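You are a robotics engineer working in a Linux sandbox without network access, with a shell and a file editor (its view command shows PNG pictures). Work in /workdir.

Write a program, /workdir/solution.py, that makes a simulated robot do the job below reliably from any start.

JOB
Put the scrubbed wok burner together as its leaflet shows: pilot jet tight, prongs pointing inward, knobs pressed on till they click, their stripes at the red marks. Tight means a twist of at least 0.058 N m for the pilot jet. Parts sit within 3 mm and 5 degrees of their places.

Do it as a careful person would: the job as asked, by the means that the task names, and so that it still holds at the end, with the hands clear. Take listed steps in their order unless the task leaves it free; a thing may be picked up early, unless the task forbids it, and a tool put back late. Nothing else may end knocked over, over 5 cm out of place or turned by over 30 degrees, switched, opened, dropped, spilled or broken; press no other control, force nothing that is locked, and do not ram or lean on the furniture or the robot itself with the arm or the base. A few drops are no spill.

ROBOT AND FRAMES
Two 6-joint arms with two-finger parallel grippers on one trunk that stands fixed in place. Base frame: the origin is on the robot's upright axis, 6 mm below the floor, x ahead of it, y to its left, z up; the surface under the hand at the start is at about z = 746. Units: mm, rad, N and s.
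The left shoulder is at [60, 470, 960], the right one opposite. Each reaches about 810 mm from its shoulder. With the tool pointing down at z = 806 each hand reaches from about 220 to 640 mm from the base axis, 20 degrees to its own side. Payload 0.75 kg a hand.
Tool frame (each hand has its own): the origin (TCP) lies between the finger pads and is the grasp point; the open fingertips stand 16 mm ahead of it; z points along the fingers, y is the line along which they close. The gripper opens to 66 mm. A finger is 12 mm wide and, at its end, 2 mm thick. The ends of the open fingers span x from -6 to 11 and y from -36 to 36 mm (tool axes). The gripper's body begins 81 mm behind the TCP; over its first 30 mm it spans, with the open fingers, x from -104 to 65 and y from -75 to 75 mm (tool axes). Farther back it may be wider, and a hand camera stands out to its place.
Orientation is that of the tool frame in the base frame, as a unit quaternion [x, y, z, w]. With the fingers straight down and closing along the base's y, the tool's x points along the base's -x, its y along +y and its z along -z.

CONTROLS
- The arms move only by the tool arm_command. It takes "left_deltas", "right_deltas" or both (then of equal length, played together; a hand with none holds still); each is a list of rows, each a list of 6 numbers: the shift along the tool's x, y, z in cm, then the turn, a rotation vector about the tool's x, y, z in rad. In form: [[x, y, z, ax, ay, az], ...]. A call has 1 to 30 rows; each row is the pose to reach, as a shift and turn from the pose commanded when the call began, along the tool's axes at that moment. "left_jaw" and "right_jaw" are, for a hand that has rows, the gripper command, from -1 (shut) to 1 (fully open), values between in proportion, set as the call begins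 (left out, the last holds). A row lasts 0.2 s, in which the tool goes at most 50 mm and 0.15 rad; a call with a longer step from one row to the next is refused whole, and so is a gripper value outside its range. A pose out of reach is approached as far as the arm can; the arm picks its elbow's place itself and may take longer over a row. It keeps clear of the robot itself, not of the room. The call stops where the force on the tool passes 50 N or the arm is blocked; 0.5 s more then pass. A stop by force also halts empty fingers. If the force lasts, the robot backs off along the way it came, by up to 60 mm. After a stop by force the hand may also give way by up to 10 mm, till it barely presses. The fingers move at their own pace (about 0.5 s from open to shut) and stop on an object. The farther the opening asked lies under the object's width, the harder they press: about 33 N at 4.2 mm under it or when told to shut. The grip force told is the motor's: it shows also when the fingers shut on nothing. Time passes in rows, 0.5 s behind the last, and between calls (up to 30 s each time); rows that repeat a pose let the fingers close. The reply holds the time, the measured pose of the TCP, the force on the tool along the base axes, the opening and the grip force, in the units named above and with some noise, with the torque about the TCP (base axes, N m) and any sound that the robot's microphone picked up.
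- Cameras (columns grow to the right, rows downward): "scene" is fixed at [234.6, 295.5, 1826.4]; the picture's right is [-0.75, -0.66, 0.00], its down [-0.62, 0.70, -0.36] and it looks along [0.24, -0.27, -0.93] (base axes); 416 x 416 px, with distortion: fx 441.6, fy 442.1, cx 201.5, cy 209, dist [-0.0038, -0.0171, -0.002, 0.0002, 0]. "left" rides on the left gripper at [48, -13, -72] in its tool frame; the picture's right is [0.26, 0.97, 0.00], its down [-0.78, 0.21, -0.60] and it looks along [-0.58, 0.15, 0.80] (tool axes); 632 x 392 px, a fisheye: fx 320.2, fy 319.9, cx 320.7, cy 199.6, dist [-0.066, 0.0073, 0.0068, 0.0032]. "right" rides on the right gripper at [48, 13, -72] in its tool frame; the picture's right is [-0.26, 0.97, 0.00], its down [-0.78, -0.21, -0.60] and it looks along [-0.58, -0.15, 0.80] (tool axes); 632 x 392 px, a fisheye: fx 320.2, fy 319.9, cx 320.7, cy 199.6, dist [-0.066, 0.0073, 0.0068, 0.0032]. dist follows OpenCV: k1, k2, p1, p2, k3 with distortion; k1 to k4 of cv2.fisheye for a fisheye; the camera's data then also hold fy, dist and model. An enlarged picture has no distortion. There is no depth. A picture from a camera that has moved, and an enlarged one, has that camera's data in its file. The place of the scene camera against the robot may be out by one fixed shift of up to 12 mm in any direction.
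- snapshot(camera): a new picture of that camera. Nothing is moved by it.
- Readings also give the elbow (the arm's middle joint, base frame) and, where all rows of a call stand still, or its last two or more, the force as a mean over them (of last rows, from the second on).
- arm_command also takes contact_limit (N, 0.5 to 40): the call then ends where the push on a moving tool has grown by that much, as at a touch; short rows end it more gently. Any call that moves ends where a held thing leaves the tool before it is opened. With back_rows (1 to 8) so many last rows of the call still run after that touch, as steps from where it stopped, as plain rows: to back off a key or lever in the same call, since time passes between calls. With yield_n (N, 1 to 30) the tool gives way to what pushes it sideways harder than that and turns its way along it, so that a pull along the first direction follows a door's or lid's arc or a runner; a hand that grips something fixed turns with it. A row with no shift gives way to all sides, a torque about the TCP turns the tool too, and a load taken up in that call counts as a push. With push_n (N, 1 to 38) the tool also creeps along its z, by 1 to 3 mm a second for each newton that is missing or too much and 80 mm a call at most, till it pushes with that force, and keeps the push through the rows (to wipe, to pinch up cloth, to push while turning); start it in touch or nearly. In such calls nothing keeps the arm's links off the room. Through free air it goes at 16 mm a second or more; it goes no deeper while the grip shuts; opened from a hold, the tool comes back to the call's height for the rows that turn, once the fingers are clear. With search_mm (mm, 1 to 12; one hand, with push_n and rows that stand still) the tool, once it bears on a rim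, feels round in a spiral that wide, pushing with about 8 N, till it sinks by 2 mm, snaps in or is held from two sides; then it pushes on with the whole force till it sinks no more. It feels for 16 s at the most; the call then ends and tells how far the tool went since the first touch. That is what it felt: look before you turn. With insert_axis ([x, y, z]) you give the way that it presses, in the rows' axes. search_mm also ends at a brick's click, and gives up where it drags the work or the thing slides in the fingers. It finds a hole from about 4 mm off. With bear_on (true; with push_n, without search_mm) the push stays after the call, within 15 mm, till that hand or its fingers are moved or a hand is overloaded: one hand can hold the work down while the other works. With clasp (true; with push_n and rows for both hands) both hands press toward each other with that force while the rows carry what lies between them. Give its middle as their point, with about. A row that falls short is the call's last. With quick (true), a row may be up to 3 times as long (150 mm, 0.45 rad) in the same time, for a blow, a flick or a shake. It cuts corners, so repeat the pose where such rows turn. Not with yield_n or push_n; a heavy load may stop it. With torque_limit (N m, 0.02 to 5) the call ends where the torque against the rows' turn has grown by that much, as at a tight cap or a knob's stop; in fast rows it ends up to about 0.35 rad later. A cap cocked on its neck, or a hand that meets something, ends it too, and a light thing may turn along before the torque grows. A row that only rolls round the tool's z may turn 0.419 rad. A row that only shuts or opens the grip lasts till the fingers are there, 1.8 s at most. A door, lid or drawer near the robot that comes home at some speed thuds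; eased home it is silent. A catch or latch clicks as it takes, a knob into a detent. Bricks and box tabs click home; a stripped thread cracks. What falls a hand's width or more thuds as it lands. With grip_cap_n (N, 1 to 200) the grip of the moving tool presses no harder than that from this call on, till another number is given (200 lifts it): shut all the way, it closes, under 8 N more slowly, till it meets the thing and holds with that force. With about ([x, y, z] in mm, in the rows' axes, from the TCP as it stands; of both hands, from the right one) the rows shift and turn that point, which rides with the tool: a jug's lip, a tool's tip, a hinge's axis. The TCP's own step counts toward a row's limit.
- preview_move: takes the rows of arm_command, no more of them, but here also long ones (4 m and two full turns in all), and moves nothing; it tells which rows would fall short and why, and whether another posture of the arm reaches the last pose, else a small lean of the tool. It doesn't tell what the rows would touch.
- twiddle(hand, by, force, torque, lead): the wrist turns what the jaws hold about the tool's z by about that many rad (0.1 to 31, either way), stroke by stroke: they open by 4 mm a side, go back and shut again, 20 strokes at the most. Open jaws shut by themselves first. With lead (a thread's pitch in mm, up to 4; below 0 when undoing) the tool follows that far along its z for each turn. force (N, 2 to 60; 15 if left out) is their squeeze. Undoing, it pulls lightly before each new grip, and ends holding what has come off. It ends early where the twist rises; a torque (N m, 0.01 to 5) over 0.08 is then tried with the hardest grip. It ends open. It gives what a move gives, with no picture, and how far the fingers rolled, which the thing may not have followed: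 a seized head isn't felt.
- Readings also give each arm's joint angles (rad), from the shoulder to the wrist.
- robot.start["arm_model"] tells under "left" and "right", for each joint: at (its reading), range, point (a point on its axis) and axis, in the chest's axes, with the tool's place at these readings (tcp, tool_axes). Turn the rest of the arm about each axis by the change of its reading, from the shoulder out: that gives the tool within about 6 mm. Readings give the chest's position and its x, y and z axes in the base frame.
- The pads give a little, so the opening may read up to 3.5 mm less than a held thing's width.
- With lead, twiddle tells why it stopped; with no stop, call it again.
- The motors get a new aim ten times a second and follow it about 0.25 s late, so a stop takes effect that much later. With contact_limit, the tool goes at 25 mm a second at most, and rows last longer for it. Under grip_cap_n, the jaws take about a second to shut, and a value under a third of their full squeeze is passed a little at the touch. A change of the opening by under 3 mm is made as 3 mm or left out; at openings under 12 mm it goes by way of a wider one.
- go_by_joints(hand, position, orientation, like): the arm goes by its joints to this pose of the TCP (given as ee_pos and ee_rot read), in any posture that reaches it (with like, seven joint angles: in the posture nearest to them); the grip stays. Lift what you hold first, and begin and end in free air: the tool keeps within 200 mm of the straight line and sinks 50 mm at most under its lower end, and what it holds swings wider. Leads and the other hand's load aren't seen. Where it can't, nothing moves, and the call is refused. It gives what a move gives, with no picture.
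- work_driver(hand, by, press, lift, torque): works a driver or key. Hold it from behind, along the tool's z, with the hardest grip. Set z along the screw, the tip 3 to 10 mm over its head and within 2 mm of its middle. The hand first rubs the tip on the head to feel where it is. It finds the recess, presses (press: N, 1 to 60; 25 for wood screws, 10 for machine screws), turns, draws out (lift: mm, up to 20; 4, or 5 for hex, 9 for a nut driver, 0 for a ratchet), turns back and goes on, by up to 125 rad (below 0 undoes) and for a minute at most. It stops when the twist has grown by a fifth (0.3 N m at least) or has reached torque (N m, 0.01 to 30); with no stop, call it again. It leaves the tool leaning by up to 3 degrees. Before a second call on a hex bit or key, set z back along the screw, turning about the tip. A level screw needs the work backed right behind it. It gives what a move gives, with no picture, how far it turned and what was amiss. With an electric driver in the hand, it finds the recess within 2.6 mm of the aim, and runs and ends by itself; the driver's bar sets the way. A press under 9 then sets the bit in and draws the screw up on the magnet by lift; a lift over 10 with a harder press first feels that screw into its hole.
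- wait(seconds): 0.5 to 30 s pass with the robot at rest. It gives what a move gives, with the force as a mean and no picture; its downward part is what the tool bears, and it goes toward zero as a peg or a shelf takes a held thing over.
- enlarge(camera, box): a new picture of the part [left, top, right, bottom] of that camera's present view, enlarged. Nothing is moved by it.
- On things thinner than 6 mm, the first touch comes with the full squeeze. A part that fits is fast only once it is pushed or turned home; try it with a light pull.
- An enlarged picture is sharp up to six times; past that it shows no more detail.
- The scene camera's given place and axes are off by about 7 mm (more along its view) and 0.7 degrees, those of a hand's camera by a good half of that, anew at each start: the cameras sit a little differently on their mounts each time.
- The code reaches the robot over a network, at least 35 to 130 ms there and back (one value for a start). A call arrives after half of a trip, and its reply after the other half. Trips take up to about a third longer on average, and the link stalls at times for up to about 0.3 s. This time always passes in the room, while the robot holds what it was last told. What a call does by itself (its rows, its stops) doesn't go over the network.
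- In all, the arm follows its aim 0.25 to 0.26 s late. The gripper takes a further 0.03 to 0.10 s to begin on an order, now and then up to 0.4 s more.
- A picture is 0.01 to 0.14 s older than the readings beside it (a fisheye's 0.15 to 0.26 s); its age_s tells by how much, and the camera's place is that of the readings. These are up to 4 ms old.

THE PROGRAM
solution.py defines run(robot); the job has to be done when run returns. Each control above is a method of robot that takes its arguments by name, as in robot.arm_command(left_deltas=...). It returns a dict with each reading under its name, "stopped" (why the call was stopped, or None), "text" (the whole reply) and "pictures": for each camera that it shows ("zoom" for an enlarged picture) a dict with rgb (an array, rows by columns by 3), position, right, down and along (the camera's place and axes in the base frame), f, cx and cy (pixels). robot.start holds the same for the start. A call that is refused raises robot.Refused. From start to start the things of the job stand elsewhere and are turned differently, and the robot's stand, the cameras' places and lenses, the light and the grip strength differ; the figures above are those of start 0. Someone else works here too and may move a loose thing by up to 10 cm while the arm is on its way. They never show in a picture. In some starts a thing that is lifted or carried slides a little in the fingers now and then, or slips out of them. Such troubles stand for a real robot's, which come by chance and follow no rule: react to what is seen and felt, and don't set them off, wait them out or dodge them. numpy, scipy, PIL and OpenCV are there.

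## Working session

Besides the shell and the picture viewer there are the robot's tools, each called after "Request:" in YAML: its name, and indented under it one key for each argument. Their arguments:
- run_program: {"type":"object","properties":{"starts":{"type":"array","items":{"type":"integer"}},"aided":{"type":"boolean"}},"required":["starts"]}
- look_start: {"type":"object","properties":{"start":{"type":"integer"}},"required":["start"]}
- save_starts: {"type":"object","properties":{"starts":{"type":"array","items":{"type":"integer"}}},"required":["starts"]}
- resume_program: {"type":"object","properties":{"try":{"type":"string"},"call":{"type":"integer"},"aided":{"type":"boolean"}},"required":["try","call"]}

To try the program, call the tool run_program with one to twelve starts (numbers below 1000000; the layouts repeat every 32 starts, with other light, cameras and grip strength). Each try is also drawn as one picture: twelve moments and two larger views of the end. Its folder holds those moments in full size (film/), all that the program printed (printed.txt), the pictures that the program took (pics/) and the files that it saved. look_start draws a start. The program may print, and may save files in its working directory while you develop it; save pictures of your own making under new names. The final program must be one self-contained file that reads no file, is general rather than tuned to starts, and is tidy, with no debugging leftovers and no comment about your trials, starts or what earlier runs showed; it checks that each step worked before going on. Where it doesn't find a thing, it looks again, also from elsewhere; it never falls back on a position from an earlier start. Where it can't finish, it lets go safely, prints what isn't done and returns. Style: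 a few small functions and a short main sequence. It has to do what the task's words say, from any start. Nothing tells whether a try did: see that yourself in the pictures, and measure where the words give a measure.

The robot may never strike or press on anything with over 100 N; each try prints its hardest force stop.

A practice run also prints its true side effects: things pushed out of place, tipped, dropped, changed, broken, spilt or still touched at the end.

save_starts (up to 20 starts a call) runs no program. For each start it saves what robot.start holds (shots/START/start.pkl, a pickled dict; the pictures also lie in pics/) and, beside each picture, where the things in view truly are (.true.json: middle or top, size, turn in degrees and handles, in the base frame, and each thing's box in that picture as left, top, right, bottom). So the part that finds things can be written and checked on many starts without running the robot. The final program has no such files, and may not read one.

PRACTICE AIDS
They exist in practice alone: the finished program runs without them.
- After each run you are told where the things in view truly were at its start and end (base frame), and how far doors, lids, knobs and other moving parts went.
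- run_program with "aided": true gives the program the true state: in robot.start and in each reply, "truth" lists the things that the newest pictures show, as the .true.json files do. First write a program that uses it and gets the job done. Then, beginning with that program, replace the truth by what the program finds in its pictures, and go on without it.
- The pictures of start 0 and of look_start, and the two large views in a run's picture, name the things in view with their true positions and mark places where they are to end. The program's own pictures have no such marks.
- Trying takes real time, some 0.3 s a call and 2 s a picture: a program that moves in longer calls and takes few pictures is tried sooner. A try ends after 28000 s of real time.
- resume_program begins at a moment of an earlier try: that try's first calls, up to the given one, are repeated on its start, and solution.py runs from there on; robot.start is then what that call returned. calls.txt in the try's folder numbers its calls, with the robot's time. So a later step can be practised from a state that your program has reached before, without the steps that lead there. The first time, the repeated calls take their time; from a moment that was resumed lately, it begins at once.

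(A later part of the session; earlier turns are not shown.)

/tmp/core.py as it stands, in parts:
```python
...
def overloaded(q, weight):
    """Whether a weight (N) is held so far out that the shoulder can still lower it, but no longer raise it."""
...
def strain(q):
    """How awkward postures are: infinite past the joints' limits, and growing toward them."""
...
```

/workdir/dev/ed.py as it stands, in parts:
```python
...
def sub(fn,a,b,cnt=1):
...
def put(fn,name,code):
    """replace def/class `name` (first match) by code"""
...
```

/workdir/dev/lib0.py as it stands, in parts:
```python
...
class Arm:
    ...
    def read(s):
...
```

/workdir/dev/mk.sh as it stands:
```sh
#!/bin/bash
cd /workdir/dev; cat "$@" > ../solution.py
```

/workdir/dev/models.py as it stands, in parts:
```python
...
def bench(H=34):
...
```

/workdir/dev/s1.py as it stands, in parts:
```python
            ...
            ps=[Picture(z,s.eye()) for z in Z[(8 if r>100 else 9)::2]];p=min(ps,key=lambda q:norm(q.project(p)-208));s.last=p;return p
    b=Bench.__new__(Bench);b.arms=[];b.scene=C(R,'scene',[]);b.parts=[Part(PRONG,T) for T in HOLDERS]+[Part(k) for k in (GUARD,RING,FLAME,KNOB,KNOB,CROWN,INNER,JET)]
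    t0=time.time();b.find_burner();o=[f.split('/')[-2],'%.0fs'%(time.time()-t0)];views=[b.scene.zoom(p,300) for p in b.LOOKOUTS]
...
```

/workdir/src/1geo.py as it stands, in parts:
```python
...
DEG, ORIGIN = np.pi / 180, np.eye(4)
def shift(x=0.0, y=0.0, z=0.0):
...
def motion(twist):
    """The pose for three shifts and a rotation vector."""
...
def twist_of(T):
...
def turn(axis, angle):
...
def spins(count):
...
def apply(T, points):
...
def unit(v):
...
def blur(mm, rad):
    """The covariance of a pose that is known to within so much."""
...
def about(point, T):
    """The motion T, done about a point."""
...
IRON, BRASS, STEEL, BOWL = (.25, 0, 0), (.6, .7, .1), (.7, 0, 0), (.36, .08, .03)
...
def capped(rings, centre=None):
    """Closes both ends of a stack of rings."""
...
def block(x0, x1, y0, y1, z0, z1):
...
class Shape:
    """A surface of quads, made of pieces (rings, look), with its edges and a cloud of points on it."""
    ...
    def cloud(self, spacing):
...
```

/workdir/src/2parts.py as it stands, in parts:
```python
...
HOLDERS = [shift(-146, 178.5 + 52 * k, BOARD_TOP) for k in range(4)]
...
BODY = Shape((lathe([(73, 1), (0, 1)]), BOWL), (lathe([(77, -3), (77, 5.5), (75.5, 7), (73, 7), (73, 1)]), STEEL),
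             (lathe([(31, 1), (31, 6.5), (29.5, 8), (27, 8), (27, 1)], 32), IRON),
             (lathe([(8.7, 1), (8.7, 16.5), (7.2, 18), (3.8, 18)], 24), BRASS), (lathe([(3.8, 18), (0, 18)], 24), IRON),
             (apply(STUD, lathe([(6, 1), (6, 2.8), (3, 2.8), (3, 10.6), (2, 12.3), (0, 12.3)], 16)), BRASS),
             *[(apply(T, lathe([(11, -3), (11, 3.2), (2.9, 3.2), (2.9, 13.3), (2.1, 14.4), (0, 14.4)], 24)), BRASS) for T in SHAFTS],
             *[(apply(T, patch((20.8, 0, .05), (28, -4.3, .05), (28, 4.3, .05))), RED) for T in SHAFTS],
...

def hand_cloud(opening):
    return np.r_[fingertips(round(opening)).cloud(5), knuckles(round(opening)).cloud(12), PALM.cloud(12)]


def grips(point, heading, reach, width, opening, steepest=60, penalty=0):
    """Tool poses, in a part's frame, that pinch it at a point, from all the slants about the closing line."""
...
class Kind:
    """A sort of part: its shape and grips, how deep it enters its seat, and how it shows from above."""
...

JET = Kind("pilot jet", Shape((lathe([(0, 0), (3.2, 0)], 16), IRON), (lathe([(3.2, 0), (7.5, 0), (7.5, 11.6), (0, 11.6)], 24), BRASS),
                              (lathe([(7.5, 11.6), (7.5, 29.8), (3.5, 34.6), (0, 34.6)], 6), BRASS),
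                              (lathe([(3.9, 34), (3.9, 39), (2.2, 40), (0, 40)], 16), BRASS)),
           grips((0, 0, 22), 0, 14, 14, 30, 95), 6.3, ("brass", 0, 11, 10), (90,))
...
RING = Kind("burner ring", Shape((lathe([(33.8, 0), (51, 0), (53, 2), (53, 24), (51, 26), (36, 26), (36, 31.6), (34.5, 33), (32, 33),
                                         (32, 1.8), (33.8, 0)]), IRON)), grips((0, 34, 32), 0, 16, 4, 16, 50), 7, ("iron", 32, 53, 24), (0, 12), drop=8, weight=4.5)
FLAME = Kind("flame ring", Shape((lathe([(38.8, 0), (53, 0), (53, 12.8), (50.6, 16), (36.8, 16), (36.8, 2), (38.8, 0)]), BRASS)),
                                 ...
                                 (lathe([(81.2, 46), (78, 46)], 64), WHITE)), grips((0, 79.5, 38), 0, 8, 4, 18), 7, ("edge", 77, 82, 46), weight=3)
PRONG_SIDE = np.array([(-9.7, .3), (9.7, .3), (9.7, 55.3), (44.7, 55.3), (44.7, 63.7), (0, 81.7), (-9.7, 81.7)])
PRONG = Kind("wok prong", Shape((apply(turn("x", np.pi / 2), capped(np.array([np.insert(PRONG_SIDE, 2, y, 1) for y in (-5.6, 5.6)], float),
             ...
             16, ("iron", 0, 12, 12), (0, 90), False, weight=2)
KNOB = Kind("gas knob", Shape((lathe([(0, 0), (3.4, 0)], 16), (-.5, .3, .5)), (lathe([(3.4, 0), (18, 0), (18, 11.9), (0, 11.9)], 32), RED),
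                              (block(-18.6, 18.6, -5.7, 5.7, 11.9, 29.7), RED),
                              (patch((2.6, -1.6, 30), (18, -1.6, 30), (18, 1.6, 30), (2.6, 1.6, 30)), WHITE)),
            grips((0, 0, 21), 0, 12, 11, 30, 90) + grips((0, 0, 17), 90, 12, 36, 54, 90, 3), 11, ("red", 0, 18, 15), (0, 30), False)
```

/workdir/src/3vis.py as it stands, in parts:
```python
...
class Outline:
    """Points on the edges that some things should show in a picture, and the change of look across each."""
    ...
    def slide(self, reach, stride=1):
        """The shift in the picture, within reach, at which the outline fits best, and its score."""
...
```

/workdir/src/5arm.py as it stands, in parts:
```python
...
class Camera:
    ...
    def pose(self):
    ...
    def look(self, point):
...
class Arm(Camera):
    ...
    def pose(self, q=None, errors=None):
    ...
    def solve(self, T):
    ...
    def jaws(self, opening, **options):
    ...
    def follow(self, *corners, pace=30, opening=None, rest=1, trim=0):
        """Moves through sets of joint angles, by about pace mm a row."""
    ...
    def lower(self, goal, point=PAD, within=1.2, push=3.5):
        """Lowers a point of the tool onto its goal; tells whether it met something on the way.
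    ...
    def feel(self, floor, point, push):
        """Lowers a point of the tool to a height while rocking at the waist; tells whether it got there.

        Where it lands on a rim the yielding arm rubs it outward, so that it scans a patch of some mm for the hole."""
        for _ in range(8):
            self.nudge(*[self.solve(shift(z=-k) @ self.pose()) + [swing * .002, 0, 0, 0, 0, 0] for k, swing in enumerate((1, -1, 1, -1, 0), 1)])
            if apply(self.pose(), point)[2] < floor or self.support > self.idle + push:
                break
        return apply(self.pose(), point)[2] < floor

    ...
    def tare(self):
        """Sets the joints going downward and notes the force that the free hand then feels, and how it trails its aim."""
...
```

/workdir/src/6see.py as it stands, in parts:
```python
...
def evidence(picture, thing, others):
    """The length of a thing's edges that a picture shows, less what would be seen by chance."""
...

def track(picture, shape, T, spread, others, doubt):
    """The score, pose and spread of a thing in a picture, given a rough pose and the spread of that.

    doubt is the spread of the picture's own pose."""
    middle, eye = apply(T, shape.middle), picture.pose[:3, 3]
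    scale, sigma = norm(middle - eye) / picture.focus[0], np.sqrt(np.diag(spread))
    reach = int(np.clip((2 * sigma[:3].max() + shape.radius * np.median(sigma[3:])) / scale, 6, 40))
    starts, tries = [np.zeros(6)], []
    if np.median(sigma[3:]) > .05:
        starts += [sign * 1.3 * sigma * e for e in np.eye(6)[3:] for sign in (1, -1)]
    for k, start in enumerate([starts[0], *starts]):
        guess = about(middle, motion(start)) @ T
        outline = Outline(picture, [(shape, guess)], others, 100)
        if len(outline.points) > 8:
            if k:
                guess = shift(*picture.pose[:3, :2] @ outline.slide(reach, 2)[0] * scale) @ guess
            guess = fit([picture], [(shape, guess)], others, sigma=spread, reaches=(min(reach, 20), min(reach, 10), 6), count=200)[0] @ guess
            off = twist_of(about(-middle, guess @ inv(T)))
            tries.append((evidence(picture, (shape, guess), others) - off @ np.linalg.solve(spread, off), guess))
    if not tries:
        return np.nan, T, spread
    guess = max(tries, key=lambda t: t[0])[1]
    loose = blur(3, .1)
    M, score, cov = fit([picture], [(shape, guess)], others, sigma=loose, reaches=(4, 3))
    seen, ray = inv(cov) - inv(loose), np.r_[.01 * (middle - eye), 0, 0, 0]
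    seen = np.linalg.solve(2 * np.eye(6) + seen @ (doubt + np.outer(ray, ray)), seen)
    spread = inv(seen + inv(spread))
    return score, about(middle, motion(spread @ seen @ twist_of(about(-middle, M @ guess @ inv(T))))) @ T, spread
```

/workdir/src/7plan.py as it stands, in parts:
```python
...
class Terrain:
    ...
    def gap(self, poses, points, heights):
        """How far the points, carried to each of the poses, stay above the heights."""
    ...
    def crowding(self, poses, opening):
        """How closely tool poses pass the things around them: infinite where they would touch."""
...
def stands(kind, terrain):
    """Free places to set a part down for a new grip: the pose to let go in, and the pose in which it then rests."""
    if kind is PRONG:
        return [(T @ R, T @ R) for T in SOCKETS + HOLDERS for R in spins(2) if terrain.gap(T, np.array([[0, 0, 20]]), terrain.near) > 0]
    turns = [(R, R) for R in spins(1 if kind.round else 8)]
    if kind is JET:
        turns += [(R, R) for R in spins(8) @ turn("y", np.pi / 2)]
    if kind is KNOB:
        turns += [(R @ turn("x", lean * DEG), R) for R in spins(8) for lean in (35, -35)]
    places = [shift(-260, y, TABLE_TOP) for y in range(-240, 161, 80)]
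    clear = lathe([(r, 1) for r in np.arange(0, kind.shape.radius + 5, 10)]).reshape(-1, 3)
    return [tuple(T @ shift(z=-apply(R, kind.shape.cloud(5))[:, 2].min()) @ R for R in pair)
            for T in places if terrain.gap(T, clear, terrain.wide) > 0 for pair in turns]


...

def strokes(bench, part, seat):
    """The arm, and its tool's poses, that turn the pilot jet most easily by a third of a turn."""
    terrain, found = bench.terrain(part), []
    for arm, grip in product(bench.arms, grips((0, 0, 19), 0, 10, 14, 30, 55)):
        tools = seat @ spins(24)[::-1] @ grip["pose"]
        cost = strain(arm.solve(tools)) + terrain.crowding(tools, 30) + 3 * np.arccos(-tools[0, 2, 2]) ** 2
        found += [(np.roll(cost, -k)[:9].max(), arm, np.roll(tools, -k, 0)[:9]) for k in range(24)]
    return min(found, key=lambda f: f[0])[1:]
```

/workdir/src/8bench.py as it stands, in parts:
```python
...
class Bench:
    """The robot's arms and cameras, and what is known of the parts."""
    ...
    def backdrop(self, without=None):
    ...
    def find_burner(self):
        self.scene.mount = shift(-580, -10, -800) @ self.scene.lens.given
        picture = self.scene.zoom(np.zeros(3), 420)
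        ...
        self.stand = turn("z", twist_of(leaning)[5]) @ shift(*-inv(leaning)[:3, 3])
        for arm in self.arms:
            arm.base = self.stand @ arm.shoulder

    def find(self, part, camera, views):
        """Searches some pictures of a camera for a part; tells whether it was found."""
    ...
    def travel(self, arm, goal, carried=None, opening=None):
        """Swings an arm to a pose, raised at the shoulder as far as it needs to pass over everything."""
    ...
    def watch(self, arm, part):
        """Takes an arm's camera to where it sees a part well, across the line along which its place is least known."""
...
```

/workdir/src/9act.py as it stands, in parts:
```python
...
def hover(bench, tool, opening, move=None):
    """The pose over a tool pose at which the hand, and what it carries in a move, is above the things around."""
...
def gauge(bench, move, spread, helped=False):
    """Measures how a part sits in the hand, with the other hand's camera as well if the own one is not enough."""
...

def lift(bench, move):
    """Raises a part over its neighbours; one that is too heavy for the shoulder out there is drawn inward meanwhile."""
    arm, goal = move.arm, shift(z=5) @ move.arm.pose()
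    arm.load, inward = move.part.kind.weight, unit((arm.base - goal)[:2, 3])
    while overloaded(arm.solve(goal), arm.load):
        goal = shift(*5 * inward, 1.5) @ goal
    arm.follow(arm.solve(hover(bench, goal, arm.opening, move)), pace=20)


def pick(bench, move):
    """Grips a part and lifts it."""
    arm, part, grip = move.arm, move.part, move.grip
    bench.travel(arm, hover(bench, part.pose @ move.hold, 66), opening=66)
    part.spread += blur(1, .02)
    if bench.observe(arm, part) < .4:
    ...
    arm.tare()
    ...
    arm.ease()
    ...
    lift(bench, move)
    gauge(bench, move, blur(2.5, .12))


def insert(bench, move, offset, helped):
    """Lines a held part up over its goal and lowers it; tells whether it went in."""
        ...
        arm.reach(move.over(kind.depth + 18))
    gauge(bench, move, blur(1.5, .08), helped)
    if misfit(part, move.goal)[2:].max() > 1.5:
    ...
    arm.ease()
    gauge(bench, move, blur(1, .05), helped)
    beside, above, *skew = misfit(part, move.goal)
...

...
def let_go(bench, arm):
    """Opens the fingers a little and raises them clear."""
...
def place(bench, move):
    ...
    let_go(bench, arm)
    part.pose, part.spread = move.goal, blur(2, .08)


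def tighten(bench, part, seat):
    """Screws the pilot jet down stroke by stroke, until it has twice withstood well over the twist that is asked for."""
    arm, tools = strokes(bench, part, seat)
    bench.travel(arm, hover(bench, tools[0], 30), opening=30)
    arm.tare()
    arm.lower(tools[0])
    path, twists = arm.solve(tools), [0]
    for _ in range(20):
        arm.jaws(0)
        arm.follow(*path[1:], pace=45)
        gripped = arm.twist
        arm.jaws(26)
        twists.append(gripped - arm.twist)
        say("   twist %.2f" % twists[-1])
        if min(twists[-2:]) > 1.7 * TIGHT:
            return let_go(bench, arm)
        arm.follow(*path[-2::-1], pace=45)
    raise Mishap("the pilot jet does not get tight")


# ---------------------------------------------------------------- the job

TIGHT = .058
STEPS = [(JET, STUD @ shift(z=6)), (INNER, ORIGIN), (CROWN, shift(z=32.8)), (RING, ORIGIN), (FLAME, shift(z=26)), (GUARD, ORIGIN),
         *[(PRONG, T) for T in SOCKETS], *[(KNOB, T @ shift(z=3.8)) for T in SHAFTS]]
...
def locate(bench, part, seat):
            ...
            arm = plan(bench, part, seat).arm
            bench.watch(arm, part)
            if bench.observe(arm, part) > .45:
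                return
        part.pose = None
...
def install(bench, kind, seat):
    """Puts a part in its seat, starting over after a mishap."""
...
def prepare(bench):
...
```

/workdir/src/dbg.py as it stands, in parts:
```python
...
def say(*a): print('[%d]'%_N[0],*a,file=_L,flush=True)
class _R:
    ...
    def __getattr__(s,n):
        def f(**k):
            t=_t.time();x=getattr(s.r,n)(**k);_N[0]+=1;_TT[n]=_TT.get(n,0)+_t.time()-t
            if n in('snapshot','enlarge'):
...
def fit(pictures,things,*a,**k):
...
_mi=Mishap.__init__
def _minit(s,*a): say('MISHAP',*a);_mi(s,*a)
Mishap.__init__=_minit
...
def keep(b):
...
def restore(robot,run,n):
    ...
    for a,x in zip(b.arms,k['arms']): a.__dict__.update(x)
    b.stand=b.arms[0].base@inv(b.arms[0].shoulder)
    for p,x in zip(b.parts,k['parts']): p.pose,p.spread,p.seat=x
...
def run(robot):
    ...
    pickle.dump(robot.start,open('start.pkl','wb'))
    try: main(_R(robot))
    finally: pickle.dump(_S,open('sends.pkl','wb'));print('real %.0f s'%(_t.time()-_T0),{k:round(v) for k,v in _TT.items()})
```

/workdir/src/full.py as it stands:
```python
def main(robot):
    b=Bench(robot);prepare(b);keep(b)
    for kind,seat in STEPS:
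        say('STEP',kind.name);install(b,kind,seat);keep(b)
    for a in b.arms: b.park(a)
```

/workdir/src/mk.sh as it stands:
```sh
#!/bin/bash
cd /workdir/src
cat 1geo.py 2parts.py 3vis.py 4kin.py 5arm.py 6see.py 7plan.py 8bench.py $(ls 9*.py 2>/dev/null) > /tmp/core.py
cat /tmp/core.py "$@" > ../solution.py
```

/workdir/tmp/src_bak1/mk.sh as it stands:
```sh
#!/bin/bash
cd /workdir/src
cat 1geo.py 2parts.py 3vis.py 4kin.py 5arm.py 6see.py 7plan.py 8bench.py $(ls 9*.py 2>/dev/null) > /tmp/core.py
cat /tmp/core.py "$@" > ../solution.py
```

```bash
cd /workdir/dev && cat > /tmp/e.py <<'EOF'
import sys; sys.path.insert(0,'/workdir/dev')
from ed import *
sub('2parts.py','(3.2, 0), (7.5, 0), (7.5, 11.6), (0, 11.6)','(3.2, 0), (7, 0), (7, 11.6), (0, 11.6)')
sub('2parts.py','(3.5, 34.6), (0, 34.6)','(3.5, 36.5), (0, 36.5)')
sub('2parts.py','(3.9, 39), (2.2, 40), (0, 40)','(3.9, 39.3), (2.2, 40.2), (0, 40.2)')
s=open('2parts.py').read();a=s.index('PRONG_SIDE');b=s.index('KNOB = ')
open('2parts.py','w').write(s[:a]+'''PRONG_SIDE = np.array([(-10, 0), (10, 0), (10, 54.8), (45, 54.8), (45, 64), (0, 82), (-10, 82)])
PRONG_GRIPS = grips((4, 0, 68), 0, 6, 12, 30, 70) + grips((24, 0, 64), 0, 10, 12, 30, 70, 1) + grips((17.5, 0, 60), 90, 10, 55, 66, 70, 2)
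PRONG = Kind("wok prong", Shape((apply(turn("x", np.pi / 2), capped(np.array([np.insert(PRONG_SIDE, 2, y, 1) for y in (-6, 6)]), (0, 65))), IRON),
                                rounding=1.3),
             [grip for grip in PRONG_GRIPS if norm(apply(grip["pose"], CAMERA)[:2] * [.7, 1]) > 26], 16, ("iron", 0, 12, 12), (0, 90), False, weight=2)
'''+s[b:])
sub('2parts.py','def hand_cloud','CAMERA = 48, 0, -72\n\n\ndef hand_cloud')
sub('2parts.py','\n\n\nCAMERA','\nCAMERA')
sub('2parts.py','(18, 0), (18, 11.9), (0, 11.9)','(18.8, 0), (18.8, 11.4), (0, 11.4)')
sub('2parts.py','block(-18.6, 18.6, -5.7, 5.7, 11.9, 29.7)','block(-18.2, 18.2, -5.6, 5.6, 11.4, 29.6)')
sub('2parts.py','(2.6, -1.6, 30), (18, -1.6, 30), (18, 1.6, 30), (2.6, 1.6, 30)','(2.6, -1.6, 29.8), (18, -1.6, 29.8), (18, 1.6, 29.8), (2.6, 1.6, 29.8)')
put('6see.py','track','''
def track(picture, shape, T, spread, others, doubt):
    """The score, pose and spread of a thing in a picture, given a rough pose and the spread of that.

    doubt is the spread of the picture's own pose. A thing that shows far from where it was expected is taken to have moved."""
    middle, eye, wide = apply(T, shape.middle), picture.pose[:3, 3], spread + blur(1, .06)
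    scale, sigma, tries = norm(middle - eye) / picture.focus[0], np.sqrt(np.diag(wide)), []
    reach = int(np.clip((2 * sigma[:3].max() + shape.radius * np.median(sigma[3:])) / scale, 6, 40))
    for k, start in enumerate([*np.zeros((2, 6)), *np.eye(6)[3:], *-np.eye(6)[3:]]):
        guess = about(middle, motion(1.3 * sigma * start)) @ T
        outline = Outline(picture, [(shape, guess)], others, 100)
        if len(outline.points) > 8:
            if k:
                guess = shift(*picture.pose[:3, :2] @ outline.slide(reach, 2)[0] * scale) @ guess
            guess = fit([picture], [(shape, guess)], others, sigma=wide, reaches=(min(reach, 20), min(reach, 10), 6) if k else (8, 5), count=200)[0] @ guess
            off = twist_of(about(-middle, guess @ inv(T)))
            tries.append((evidence(picture, (shape, guess), others) - off @ np.linalg.solve(wide, off), guess))
    if not tries:
        return np.nan, T, spread
    guess, loose = max(tries, key=lambda t: t[0])[1], blur(3, .1)
    M, score, cov = fit([picture], [(shape, guess)], others, sigma=loose, reaches=(4, 3))
    seen, ray, off = inv(cov) - inv(loose), np.r_[.01 * (middle - eye), 0, 0, 0], twist_of(about(-middle, M @ guess @ inv(T)))
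    seen = np.linalg.solve(4 * np.eye(6) + seen @ (doubt + np.outer(ray, ray)), seen)
    surprise = off @ np.linalg.solve(np.eye(6) + seen @ spread, seen) @ off
    spread = inv(seen + inv(spread) / max(surprise / 4, 1))
    return score, about(middle, motion(spread @ seen @ off)) @ T, spread
''')
put('8bench.py','observe','''
    def view(self, arm, part):
        """A picture of a part and the spread of its pose. Where the burner shows, it corrects that pose, and the robot's if it has slid."""
        picture, middle, doubt = arm.look(part.middle()), part.middle(), blur(.7, .004)
        if norm(middle[:2]) < 160:
            masks, picture.masks = picture.masks, [*picture.masks, (part.kind.shape, inv(picture.pose) @ part.pose)]
            M, score, cov = fit([picture], [(BODY, ORIGIN)], self.backdrop(part)[1:], middle, blur((2, 2, 1), (.005, .005, .012)), (16, 10, 5, 3))
            picture.masks, off = masks, twist_of(about(-middle, inv(M)))
            if score > .45:
                picture.pose, doubt = inv(M) @ picture.pose, cov
                self.restand(about(middle, motion(off * (abs(off) > [1, 1, np.inf, np.inf, np.inf, .01]))))
        return picture, doubt

    def restand(self, M):
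        """Moves the robot against the burner."""
        self.stand, self.scene.mount = M @ self.stand, M @ self.scene.mount
        for arm in self.arms:
            arm.base = self.stand @ arm.shoulder

    def observe(self, arm, part):
        """Updates a part's pose from a picture of an arm's camera; returns the score, NaN where the part is hidden."""
        picture, doubt = self.view(arm, part)
        score, T, spread = track(picture, part.kind.shape, part.pose, part.spread, self.backdrop(part), doubt + blur(.15, .004))
        if score > .35:
            part.pose, part.spread = T, spread
        return score
''')
sub('8bench.py','''        for arm in self.arms:
            arm.base = self.stand @ arm.shoulder

    def find(''','''        self.restand(ORIGIN)

    def find(''')
sub('7plan.py','SOCKETS + HOLDERS','SOCKETS')
put('7plan.py','strokes','''
def strokes(bench, part, seat):
    """The arm, and its tool's poses, that give the pilot jet a quarter turn most easily."""
    terrain, found = bench.terrain(part), []
    for arm, grip in product(bench.arms, grips((0, 0, 17), 0, 9, 14, 30, 55)):
        tools = seat @ spins(24)[::-1] @ grip["pose"]
        cost = strain(arm.solve(tools)) + terrain.crowding(tools, 30) + 3 * np.arccos(-tools[0, 2, 2]) ** 2
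        found += [(np.roll(cost, -k)[:7].max(), arm, np.roll(tools, -k, 0)[:7]) for k in range(24)]
    return min(found, key=lambda f: f[0])[1:]
''')
put('9act.py','lift','''
def lift(bench, move):
    """Raises a part over its neighbours; while it is too heavy for the shoulder, it is drawn inward along the freest way."""
    arm, part, terrain, start = move.arm, move.part, bench.terrain(move.part), move.arm.pose()
    arm.load, inward = part.kind.weight, unit((arm.base - start)[:3, 3] * [1, 1, 0])
    ways = [np.array([shift(*apply(turn("z", a * DEG), k * inward)) for k in range(0, 260, 20)]) for a in (0, 12, -12, 24, -24, 36, -36)]
    needed = overloaded(arm.solve(ways[0] @ start), arm.load).sum()
    way = min(ways, key=lambda w: (terrain.gap(w[:needed + 1] @ part.pose, part.kind.shape.cloud(8), terrain.exact) < -6).sum())
    for T in way[bool(needed):]:
        goal = hover(bench, shift(z=12) @ T @ start, arm.opening, move)
        arm.follow(arm.solve(goal), pace=20)
        if (goal - arm.pose())[2, 3] < 9:
            return
''')
sub('9act.py','gauge(bench, move, blur(2.5, .12))','gauge(bench, move, blur(2, .06))')
sub('9act.py','blur(1.5, .08), helped','blur(1.2, .04), helped')
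sub('9act.py','blur(1, .05), helped','blur(1, .04), helped')
sub('9act.py','move.goal, blur(2, .08)','move.goal, blur(1.5, .04)')
sub('9act.py','''            bench.watch(arm, part)
            if bench.observe(arm, part) > .45:''','''            bench.watch(arm, part)
            part.spread = part.spread + blur((2, 2, .5), .01)
            if bench.observe(arm, part) > .45:''')
sub('5arm.py','shift(z=-k) @ self.pose()','shift(z=-.7 * k) @ self.pose()')
sub('5arm.py','for _ in range(8):','for _ in range(10):')
sub('2parts.py','drop=8, weight=4.5','drop=8, weight=5')
put('9act.py','tighten','''
def tighten(bench, part, seat):
    """Screws the pilot jet down stroke by stroke, until it has twice withstood well over the twist that is asked for."""
    arm, tools = strokes(bench, part, seat)
    bench.travel(arm, hover(bench, tools[0], 30), opening=30)
    arm.tare()
    arm.lower(tools[0])
    part.pose = shift(z=-1.5) @ seat
    for force in [10] * 14 + [200] * 3:
        pic = bench.view(arm, part)[0]
        tr = [t for t in _truth['t'] if 'jet' in t['name']][0]
        pickle.dump(dict(png=cv2.imencode('.png',pic.rgb)[1],pose=pic.pose,focus=pic.focus,centre=pic.centre,fisheye=pic.fisheye,masks=[P for _,P in pic.masks],op=[a.opening for a in bench.arms],tr=tr),open('t%04d.pkl'%_N[0],'wb'))
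        path = arm.solve(tools)
        arm.follow(path[0], rest=0)
        arm.jaws(0, grip_cap_n=force)
        arm.follow(*path[1:], pace=45)
        gripped = arm.twist
        arm.jaws(30, grip_cap_n=200)
        say("   twist %.2f/%d" % (gripped - arm.twist, tr['yaw']))
        arm.follow(*path[-2::-1], pace=45)
    let_go(bench, arm)
''')
sub('dbg.py',"def _minit(s,*a): say('MISHAP',*a);_mi(s,*a)","_LIM=[3,2700]\nclass Cut(BaseException): pass\ndef _minit(s,*a):\n    say('MISHAP',*a);_mi(s,*a);_LIM[0]-=1\n    if _B: keep(_B[0])\n    if _LIM[0]<=0: raise Cut")
sub('dbg.py',"            t=_t.time();x=","            if _t.time()-_T0>_LIM[1]: raise Cut\n            t=_t.time();x=")
sub('dbg.py',"    try: main(_R(robot))\n","    try: main(_R(robot))\n    except Cut: print('CUT')\n")
sub('dbg.py',"    b.stand=b.arms[0].base","    b.stand=b.arms[0].base")
open('x11.py','w').write('''def main(robot):
    b=Bench(robot);prepare(b);keep(b);_LIM[:]=2,1200
    for kind,seat in STEPS[:1]:
        say('STEP',kind.name);install(b,kind,seat);keep(b)
''')
EOF
python /tmp/e.py && ../src/mk.sh dbg.py x11.py && sed -i 's/b.parts=\[Part/b.stand=W;b.parts=[Part/' /tmp/p3.py && cp /tmp/p1.py /tmp/p3.py /workdir/dev/ && sed -i '1i import sys;sys.path.insert(0,"/tmp")' p1.py && export OMP_NUM_THREADS=1 && (python p3.py $(seq 0 2 31) > /tmp/p.txt & python p3.py $(seq 1 2 31) > /tmp/q.txt; wait; sort -n /tmp/p.txt /tmp/q.txt)
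```

```text
 0 R65u.4 R15u.L30u.1 R45d.L30u.1 R40u.L25u.0 R10u.L25u.2 L20u.0 L35d=5 L50d~12 L05d.0 L30d=5 R10u.L10u.-0 R30u.1 18s
 1 R50u.4 R40u.2 R35u.2 R35u.1 R35u.3 L25u.0 L40d=6 L10d.R45u=6 L10d.1 L35d=5 R10u.L10u.-0 R05u.-0 19s
 2 L95d.inf R35u.1 R35u.1 R30u.1 R30u.3 L30u.1 L45u=7 L15d.R45u=6 L15d.1 L40d=7 R10u.L10u.-0 R05u.0 15s
 3 L95d.inf R30u.1 R30u.1 R25u.1 R25u.2 L30u.1 L45u=7 L15d.R35d=6 L15d.1 L40d=6 R30u.2 R05u.-0 7s
 4 R50u.4 R40u.2 R35u.3 R35u.1 R35u.3 L15u.-0 L30d=5 L45d~10 L05d.0 L25d=4 R10u.L05u.-0 R05u.0 20s
 5 R45u.4 R35u.2 R35u.1 R35u.1 R30u.3 L10u.-0 L30d=5 L45d~8 L00d.0 L30d=5 R10u.L10u.-0 R00d.0 18s
 6 R65u.4 R10u.L45u.2 R40u.L40u.2 R25u.L40u.2 R10u.L40u.4 L35u.1 L50u=9 L70d.inf L20d.2 L40d=6 R10u.L10u.-0 R35u.1 14s
 7 R60u.6 R10u.L30u.1 R20u.L30u.1 R40u.3 R40u.4 L20u.0 L35d=5 L50d~12 L05d.0 L35d=5 R10u.L10u.-0 R10u.0 20s
 8 R95u.L50u.4 R10u.L50u.4 R40u.L40u.2 R50u.5 R15u.L40u.4 L30u.2 L45u=7 L70d.inf L15d.2 L45d=8 R10u.L10u.-0 R10u.R20u.0 23s
 9 R95u.L50u.4 R55u.6 R20u.L40u.4 R45u.3 R45u.5 L35u.2 L50u=11 L20d.R55u=11 L20d.2 L40d=7 R10u.L10u.-0 R10u.R25u.0 26s
10 R60u.4 R10u.L25u.0 R10u.L25u.0 R20u.L20u.0 R10u.L20u.2 L10u.-0 L30d=5 L40u~4 L00d.0 L20d=3 R10u.L10u.-0 R10u.L10u.-0 22s
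11 R65u.5 R25u.0 R25u.0 R20u.0 R20u.2 L35u.3 L50u=8 L20d.R30d=5 L20d.2 L45d=8 R15u.1 R05u.-0 5s
12 R65u.5 R10u.L20u.0 R15u.L25u.0 R40u.2 R40u.4 L10u.-0 L30d=5 L45u~5 L00d.0 L20d=4 R10u.L10u.-0 R20u.0 20s
13 R50u.4 R10u.L45u.3 R35u.L40u.2 R45u.4 R45u.5 L30u.1 L45u=7 L15d.R55u=11 L15d.1 L40d=7 R10u.L10u.-0 R20u.0 17s
14 R65u.5 L35u.3 R40u.L25u.0 R25u.L20u.0 R10u.L20u.2 L10u.-0 L25d=5 L45d~7 L00d.0 L25d=4 R10u.L10u.-0 R25u.0 20s
15 R95u.R55u.4 R10u.L30u.1 R20u.L30u.1 R45u.2 R40u.4 L20u.0 L35d=6 L05d.R50u=7 L10d.1 L30d=5 R10u.L10u.-0 R15u.1 23s
16 R50u.4 R45u.3 R40u.2 R40u.2 R35u.4 L25u.0 L40d=6 L10d.R45u=5 L10d.1 L35d=6 R10u.L10u.-0 R10u.-0 19s
17 L50u.4 R10u.L30u.1 R40u.L30u.1 R25u.L25u.0 R10u.L25u.2 L15u.-0 L30d=5 L50d~10 L05d.0 L30d=5 R10u.L10u.-0 R25u.0 20s
18 L70u.6 R25u.0 R25u.0 R20u.0 R20u.2 L35u.1 L45u=7 L15d.R30d=5 L20d.2 L45d=7 R20u.0 R05u.2 10s
19 R80d.R55u.4 R40u.2 R40u.2 R35u.1 R35u.3 L25u.0 L45u=6 L10d.R45d=8 L10d.1 L35d=5 R10u.L10u.-0 R20u.1 21s
20 L95d.inf R35u.1 R35u.1 R30u.1 R30u.3 L20u.0 L30d=5 L50d~11 L05d.0 L35d=6 R30u.1 R00d.0 7s
21 R80d.R50u.4 R30u.1 R30u.1 R30u.1 R25u.2 L30u.1 L40d=7 L10d.R35d=5 L15d.1 L40d=6 R10u.L10u.-0 R05u.0 22s
22 R50u.4 R40u.3 R35u.3 R35u.1 R35u.3 L10u.-0 L25d=4 L45d~7 L00d.0 L30d=6 R10u.L10u.-0 R05u.0 18s
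23 L50u.4 R45u.2 R40u.2 R40u.2 R35u.3 L15u.0 L35d=5 L50d~11 L05d.0 L30d=5 R10u.L10u.-0 R10u.0 18s
24 R50u.4 L30u.3 R35u.L15u.-0 R30u.L10u.-0 R10u.L10u.2 L10u.-0 L15d=3 L35d~5 L00d.0 L15d=3 R10u.L10u.-0 R25u.0 19s
25 R65u.6 R40u.2 R35u.2 R35u.1 R35u.3 L25u.0 L45u=6 L10d.R45u=7 L10d.1 L35d=5 R10u.L10u.-0 R15u.-0 18s
26 R95d.R55u.4 R10u.L25u.0 L60d.inf R45u.3 R45u.5 L10u.-0 L30d=5 L45d~7 L00d.0 L25d=4 R10u.L10u.-0 R20u.0 21s
27 R90u.R50u.4 R35u.1 R35u.1 R40u.2 R30u.3 L60d.inf L70d.inf L70d.inf L50d.7 L70d.inf R20u.0 R05u.0 12s
28 R50u.6 R10u.L35u.1 R40u.L35u.1 R50u.5 R10u.L30u.3 L25u.0 L35d=6 L05d.R55u=11 L10d.1 L35d=5 R10u.L10u.-0 R05u.R20u.0 25s
29 L70u.6 R20u.L15u.-0 R30u.L15u.-0 R45u.L10u.-0 R10u.L10u.2 L10u.-0 L20d=3 L35d~5 L00d.0 L15d=3 R10u.L10u.-0 R10u.L10u.-0 25s
30 R55u.5 R10u.L50u.4 R25u.L40u.2 R35u.L40u.2 R10u.L40u.4 L35u.1 L45u=7 L70d.inf L20d.2 L40d=7 R10u.L10u.-0 R25u.0 19s
31 R65u.6 R30u.1 R40u.6 R30u.1 R25u.2 L55d.11 R45u=R55d~13 L30d.R40d=7 L35d.4 L70d.inf R15u.-0 R10u.-0 5s
```

```bash
cd /workdir/src && ./mk.sh dbg.py full.py
```

```text
(no output)
```

Request:
run_program:
  starts: [0,1,5,9,13,21]
  aided: true

```text
start 0: the program ran to its end; ended at 737 s after 469 calls; force stops 0; side effects: none; picture: runs/032_start0/film.png
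truly, at the start (base frame, mm): inner burner middle [555.0, -95.0, 778.0], turned -130.0 degrees; flame crown middle [686.0, -102.0, 769.0], turned 67.0 degrees; burner ring middle [756.0, -280.0, 774.0], turned 89.0 degrees; flame ring middle [587.0, -191.0, 766.0], turned -84.0 degrees; wind guard middle [638.0, 335.0, 781.0], turned -84.0 degrees; wok prong middle [440.0, 399.0, 799.0], turned -84.0 degrees; wok prong middle [446.0, 348.0, 799.0], turned -84.0 degrees; wok prong middle [451.0, 296.0, 799.0], turned -84.0 degrees; wok prong middle [457.0, 244.0, 799.0], turned -84.0 degrees; pilot jet middle [398.0, -81.0, 753.0], turned -167.0 degrees; gas knob middle [414.0, -138.0, 761.0], turned -106.0 degrees; gas knob middle [469.0, -302.0, 773.0], turned 139.0 degrees; wok burner body middle [586.0, 78.0, 789.0], turned -84.0 degrees; burner board middle [593.0, 79.0, 759.0], turned -84.0 degrees
truly, at the end (base frame, mm): inner burner middle [603.0, 80.0, 823.0], turned 91.0 degrees; burner ring middle [636.0, 99.0, 849.0], turned 120.0 degrees; flame ring middle [587.0, -191.0, 766.0], turned -84.0 degrees; wind guard middle [638.0, 335.0, 781.0], turned -84.0 degrees; wok prong middle [440.0, 399.0, 799.0], turned -84.0 degrees; wok prong middle [446.0, 348.0, 799.0], turned -84.0 degrees; wok prong middle [451.0, 296.0, 799.0], turned -84.0 degrees; wok prong middle [457.0, 244.0, 799.0], turned -84.0 degrees; pilot jet middle [540.0, 73.0, 826.0], turned -145.0 degrees; gas knob middle [414.0, -138.0, 761.0], turned -106.0 degrees; gas knob middle [469.0, -302.0, 773.0], turned 139.0 degrees; wok burner body middle [586.0, 78.0, 789.0], turned -84.0 degrees; burner board middle [593.0, 79.0, 759.0], turned -84.0 degrees; wok burner leaflet middle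 [865.0, 117.0, 878.0], turned -84.0 degrees
CUT
real 1006 s {'go_by_joints': 6, 'arm_command': 843, 'enlarge': 29, 'snapshot': 46}

start 1: the program ran to its end; ended at 608 s after 391 calls; force stops 0; side effects: none; picture: runs/032_start1/film.png
truly, at the start (base frame, mm): inner burner middle [506.0, -155.0, 777.0], turned -92.0 degrees; flame crown middle [651.0, -164.0, 769.0], turned 26.0 degrees; burner ring middle [656.0, -299.0, 774.0], turned 84.0 degrees; flame ring middle [512.0, -280.0, 765.0], turned -92.0 degrees; wind guard middle [586.0, 264.0, 780.0], turned 170.0 degrees; wok prong middle [448.0, 347.0, 798.0], turned -92.0 degrees; wok prong middle [446.0, 295.0, 798.0], turned -92.0 degrees; wok prong middle [445.0, 243.0, 798.0], turned -92.0 degrees; wok prong middle [443.0, 191.0, 798.0], turned -92.0 degrees; pilot jet middle [396.0, -173.0, 765.0], turned 48.0 degrees; gas knob middle [405.0, -238.0, 772.0], turned -106.0 degrees; gas knob middle [342.0, -279.0, 760.0], turned 120.0 degrees; wok burner body middle [548.0, 9.0, 789.0], turned -92.0 degrees; burner board middle [555.0, 9.0, 758.0], turned -92.0 degrees
truly, at the end (base frame, mm): inner burner middle [566.0, 9.0, 822.0], turned 165.0 degrees; flame crown middle [566.0, 10.0, 846.0], turned 27.0 degrees; burner ring middle [619.0, -337.0, 774.0], turned 86.0 degrees; flame ring middle [512.0, -280.0, 765.0], turned -92.0 degrees; wind guard middle [586.0, 264.0, 780.0], turned 170.0 degrees; wok prong middle [448.0, 347.0, 798.0], turned -92.0 degrees; wok prong middle [446.0, 295.0, 798.0], turned -92.0 degrees; wok prong middle [445.0, 243.0, 798.0], turned -92.0 degrees; wok prong middle [443.0, 191.0, 798.0], turned -92.0 degrees; pilot jet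 middle [501.0, 10.0, 825.0], turned 133.0 degrees; gas knob middle [405.0, -238.0, 772.0], turned -106.0 degrees; gas knob middle [342.0, -279.0, 760.0], turned 120.0 degrees; staff t-shirt middle [520.0, 542.0, 789.0], its own corners (two of the hem, then the upper outer ends) [[425.0, 536.0, 750.0], [531.0, 561.0, 747.0], [436.0, 416.0, 757.0], [452.0, 604.0, 746.0]], the middle of its top edge [630.0, 507.0, 750.0], 12% lying open; wok burner body middle [548.0, 9.0, 789.0], turned -92.0 degrees; burner board middle [555.0, 9.0, 758.0], turned -92.0 degrees; wok burner leaflet middle [829.0, 1.0, 878.0], turned -92.0 degrees
CUT
real 889 s {'go_by_joints': 5, 'arm_command': 727, 'enlarge': 28, 'snapshot': 47}

start 5: the program ran to its end; ended at 585 s after 361 calls; force stops 0; side effects: burner ring is still touched; picture: runs/032_start5/film.png
truly, at the start (base frame, mm): inner burner middle [461.0, -169.0, 765.0], turned 94.0 degrees; flame crown middle [620.0, -133.0, 757.0], turned 2.0 degrees; burner ring middle [692.0, -296.0, 762.0], turned 34.0 degrees; flame ring middle [506.0, -262.0, 753.0], turned -88.0 degrees; wind guard middle [566.0, 290.0, 768.0], turned -45.0 degrees; wok prong middle [407.0, 360.0, 786.0], turned -88.0 degrees; wok prong middle [408.0, 308.0, 786.0], turned -88.0 degrees; wok prong middle [410.0, 257.0, 786.0], turned -88.0 degrees; wok prong middle [411.0, 205.0, 786.0], turned -88.0 degrees; pilot jet middle [313.0, -37.0, 741.0], turned 169.0 degrees; gas knob middle [316.0, -232.0, 748.0], turned 66.0 degrees; gas knob middle [380.0, -271.0, 760.0], turned -71.0 degrees; wok burner body middle [526.0, 29.0, 777.0], turned -88.0 degrees; burner board middle [533.0, 29.0, 746.0], turned -88.0 degrees
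truly, at the end (base frame, mm): inner burner middle [542.0, 29.0, 810.0], turned 17.0 degrees; flame crown middle [543.0, 28.0, 834.0], turned -37.0 degrees; burner ring middle [630.0, -314.0, 763.0], turned 29.0 degrees; flame ring middle [506.0, -262.0, 753.0], turned -88.0 degrees; wind guard middle [566.0, 290.0, 768.0], turned -45.0 degrees; wok prong middle [407.0, 361.0, 786.0], turned -88.0 degrees; wok prong middle [408.0, 309.0, 786.0], turned -88.0 degrees; wok prong middle [410.0, 257.0, 786.0], turned -88.0 degrees; wok prong middle [411.0, 205.0, 786.0], turned -88.0 degrees; pilot jet middle [479.0, 27.0, 813.0], turned 173.0 degrees; gas knob middle [316.0, -232.0, 748.0], turned 66.0 degrees; gas knob middle [380.0, -271.0, 760.0], turned -71.0 degrees; folded staff t-shirt middle [294.0, 813.0, 763.0], turned -87.0 degrees; folded staff t-shirt middle [289.0, 807.0, 743.0], turned -90.0 degrees; wok burner body middle [526.0, 29.0, 777.0], turned -88.0 degrees; burner board middle [533.0, 29.0, 746.0], turned -88.0 degrees
CUT
real 825 s {'go_by_joints': 5, 'arm_command': 678, 'enlarge': 31, 'snapshot': 45}

start 9: the program ran to its end; ended at 276 s after 169 calls; force stops 0; side effects: none; picture: runs/032_start9/film.png
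truly, at the start (base frame, mm): inner burner middle [540.0, -154.0, 781.0], turned 16.0 degrees; flame crown middle [610.0, -137.0, 772.0], turned -164.0 degrees; burner ring middle [674.0, -284.0, 777.0], turned -97.0 degrees; flame ring middle [540.0, -268.0, 769.0], turned -97.0 degrees; wind guard middle [661.0, 243.0, 784.0], turned 169.0 degrees; wok prong middle [534.0, 362.0, 802.0], turned -97.0 degrees; wok prong middle [528.0, 311.0, 802.0], turned -97.0 degrees; wok prong middle [521.0, 259.0, 802.0], turned -97.0 degrees; wok prong middle [515.0, 208.0, 802.0], turned -97.0 degrees; pilot jet middle [393.0, -157.0, 756.0], turned -139.0 degrees; gas knob middle [397.0, -228.0, 771.0], turned 43.0 degrees; gas knob middle [379.0, -302.0, 764.0], turned -69.0 degrees; wok burner body middle [602.0, 17.0, 792.0], turned -97.0 degrees; burner board middle [610.0, 16.0, 762.0], turned -97.0 degrees
truly, at the end (base frame, mm): inner burner middle [540.0, -154.0, 781.0], turned 16.0 degrees; flame crown middle [610.0, -137.0, 772.0], turned -164.0 degrees; burner ring middle [674.0, -284.0, 777.0], turned -97.0 degrees; flame ring middle [540.0, -268.0, 769.0], turned -97.0 degrees; wind guard middle [661.0, 243.0, 784.0], turned 169.0 degrees; wok prong middle [534.0, 362.0, 802.0], turned -97.0 degrees; wok prong middle [528.0, 311.0, 802.0], turned -97.0 degrees; wok prong middle [521.0, 259.0, 802.0], turned -97.0 degrees; wok prong middle [515.0, 208.0, 802.0], turned -97.0 degrees; pilot jet middle [556.0, 22.0, 832.0], turned -13.0 degrees; gas knob middle [397.0, -228.0, 771.0], turned 43.0 degrees; gas knob middle [379.0, -302.0, 764.0], turned -69.0 degrees; wok burner body middle [602.0, 17.0, 792.0], turned -97.0 degrees; burner board middle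 [610.0, 16.0, 762.0], turned -97.0 degrees; wok burner leaflet middle [882.0, -17.0, 881.0], turned -97.0 degrees
CUT
real 323 s {'go_by_joints': 5, 'arm_command': 200, 'enlarge': 27, 'snapshot': 17}

start 13: the program ran to its end; ended at 1465 s after 1025 calls; force stops 0; side effects: burner prong4 is still touched; picture: runs/032_start13/film.png
truly, at the start (base frame, mm): inner burner middle [563.0, -151.0, 776.0], turned 80.0 degrees; flame crown middle [685.0, -154.0, 768.0], turned 46.0 degrees; burner ring middle [743.0, -306.0, 773.0], turned 99.0 degrees; flame ring middle [581.0, -264.0, 764.0], turned -87.0 degrees; wind guard middle [632.0, 301.0, 779.0], turned 106.0 degrees; wok prong middle [467.0, 356.0, 797.0], turned -87.0 degrees; wok prong middle [470.0, 304.0, 797.0], turned -87.0 degrees; wok prong middle [472.0, 252.0, 797.0], turned -87.0 degrees; wok prong middle [475.0, 200.0, 797.0], turned -87.0 degrees; pilot jet middle [406.0, -171.0, 751.0], turned 7.0 degrees; gas knob middle [478.0, -214.0, 771.0], turned -87.0 degrees; gas knob middle [413.0, -292.0, 763.0], turned 97.0 degrees; wok burner body middle [594.0, 27.0, 788.0], turned -87.0 degrees; burner board middle [601.0, 27.0, 757.0], turned -87.0 degrees
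truly, at the end (base frame, mm): inner burner middle [606.0, 36.0, 821.0], turned -38.0 degrees; flame crown middle [606.0, 36.0, 845.0], turned 13.0 degrees; burner ring middle [606.0, 35.0, 818.0], turned 115.0 degrees; flame ring middle [605.0, 35.0, 835.0], turned -140.0 degrees; wind guard middle [606.0, 35.0, 824.0], turned 34.0 degrees; wok prong middle [467.0, 356.0, 797.0], turned -87.0 degrees; wok prong middle [470.0, 304.0, 797.0], turned -87.0 degrees; wok prong middle [659.0, 99.0, 842.0], turned 140.0 degrees; wok prong middle [667.0, -22.0, 858.0], turned 49.0 degrees; pilot jet middle [541.0, 30.0, 824.0], turned 22.0 degrees; gas knob middle [478.0, -214.0, 771.0], turned -87.0 degrees; gas knob middle [413.0, -292.0, 763.0], turned 97.0 degrees; wok burner body middle [587.0, 34.0, 788.0], turned -85.0 degrees; burner board middle [601.0, 27.0, 757.0], turned -87.0 degrees; wok burner leaflet middle [875.0, 41.0, 877.0], turned -87.0 degrees; staff t-shirt middle [523.0, 557.0, 788.0], its own corners (two of the hem, then the upper outer ends) [[430.0, 543.0, 749.0], [533.0, 576.0, 746.0], [450.0, 423.0, 756.0], [451.0, 613.0, 745.0]], the middle of its top edge [636.0, 530.0, 749.0], 12% lying open
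CUT
real 2068 s {'go_by_joints': 5, 'arm_command': 1737, 'enlarge': 69, 'snapshot': 110}

start 21: the program ran to its end; ended at 535 s after 348 calls; force stops 0; side effects: burner ring is still touched; picture: runs/032_start21/film.png
truly, at the start (base frame, mm): inner burner middle [504.0, -183.0, 773.0], turned -90.0 degrees; flame crown middle [653.0, -188.0, 765.0], turned -17.0 degrees; burner ring middle [658.0, -379.0, 770.0], turned 0.0 degrees; flame ring middle [534.0, -285.0, 761.0], turned 1.0 degrees; wind guard middle [595.0, 235.0, 776.0], turned 0.0 degrees; wok prong middle [432.0, 317.0, 794.0], turned -90.0 degrees; wok prong middle [432.0, 265.0, 794.0], turned -90.0 degrees; wok prong middle [432.0, 213.0, 794.0], turned -90.0 degrees; wok prong middle [432.0, 161.0, 794.0], turned -90.0 degrees; pilot jet middle [400.0, -186.0, 761.0], turned -52.0 degrees; gas knob middle [340.0, -250.0, 756.0], turned -65.0 degrees; gas knob middle [344.0, -330.0, 756.0], turned -82.0 degrees; wok burner body middle [542.0, -18.0, 785.0], turned -90.0 degrees; burner board middle [549.0, -18.0, 754.0], turned -90.0 degrees
truly, at the end (base frame, mm): inner burner middle [560.0, -18.0, 818.0], turned 155.0 degrees; flame crown middle [561.0, -18.0, 842.0], turned -17.0 degrees; burner ring middle [599.0, -396.0, 779.0], turned -7.0 degrees; flame ring middle [534.0, -285.0, 761.0], turned 1.0 degrees; wind guard middle [595.0, 235.0, 776.0], turned 0.0 degrees; wok prong middle [433.0, 317.0, 794.0], turned -90.0 degrees; wok prong middle [432.0, 265.0, 794.0], turned -90.0 degrees; wok prong middle [432.0, 213.0, 794.0], turned -90.0 degrees; wok prong middle [432.0, 161.0, 794.0], turned -90.0 degrees; pilot jet middle [495.0,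 -18.0, 821.0], turned 170.0 degrees; gas knob middle [340.0, -250.0, 756.0], turned -65.0 degrees; gas knob middle [344.0, -330.0, 756.0], turned -82.0 degrees; staff t-shirt middle [499.0, 515.0, 785.0], its own corners (two of the hem, then the upper outer ends) [[405.0, 506.0, 746.0], [510.0, 534.0, 743.0], [419.0, 385.0, 753.0], [430.0, 575.0, 742.0]], the middle of its top edge [610.0, 482.0, 746.0], 12% lying open; folded staff t-shirt middle [333.0, 773.0, 770.0], turned -89.0 degrees; wok burner body middle [542.0, -18.0, 785.0], turned -90.0 degrees; burner board middle [549.0, -18.0, 754.0], turned -90.0 degrees
CUT
real 769 s {'go_by_joints': 9, 'arm_command': 623, 'enlarge': 31, 'snapshot': 45}
```

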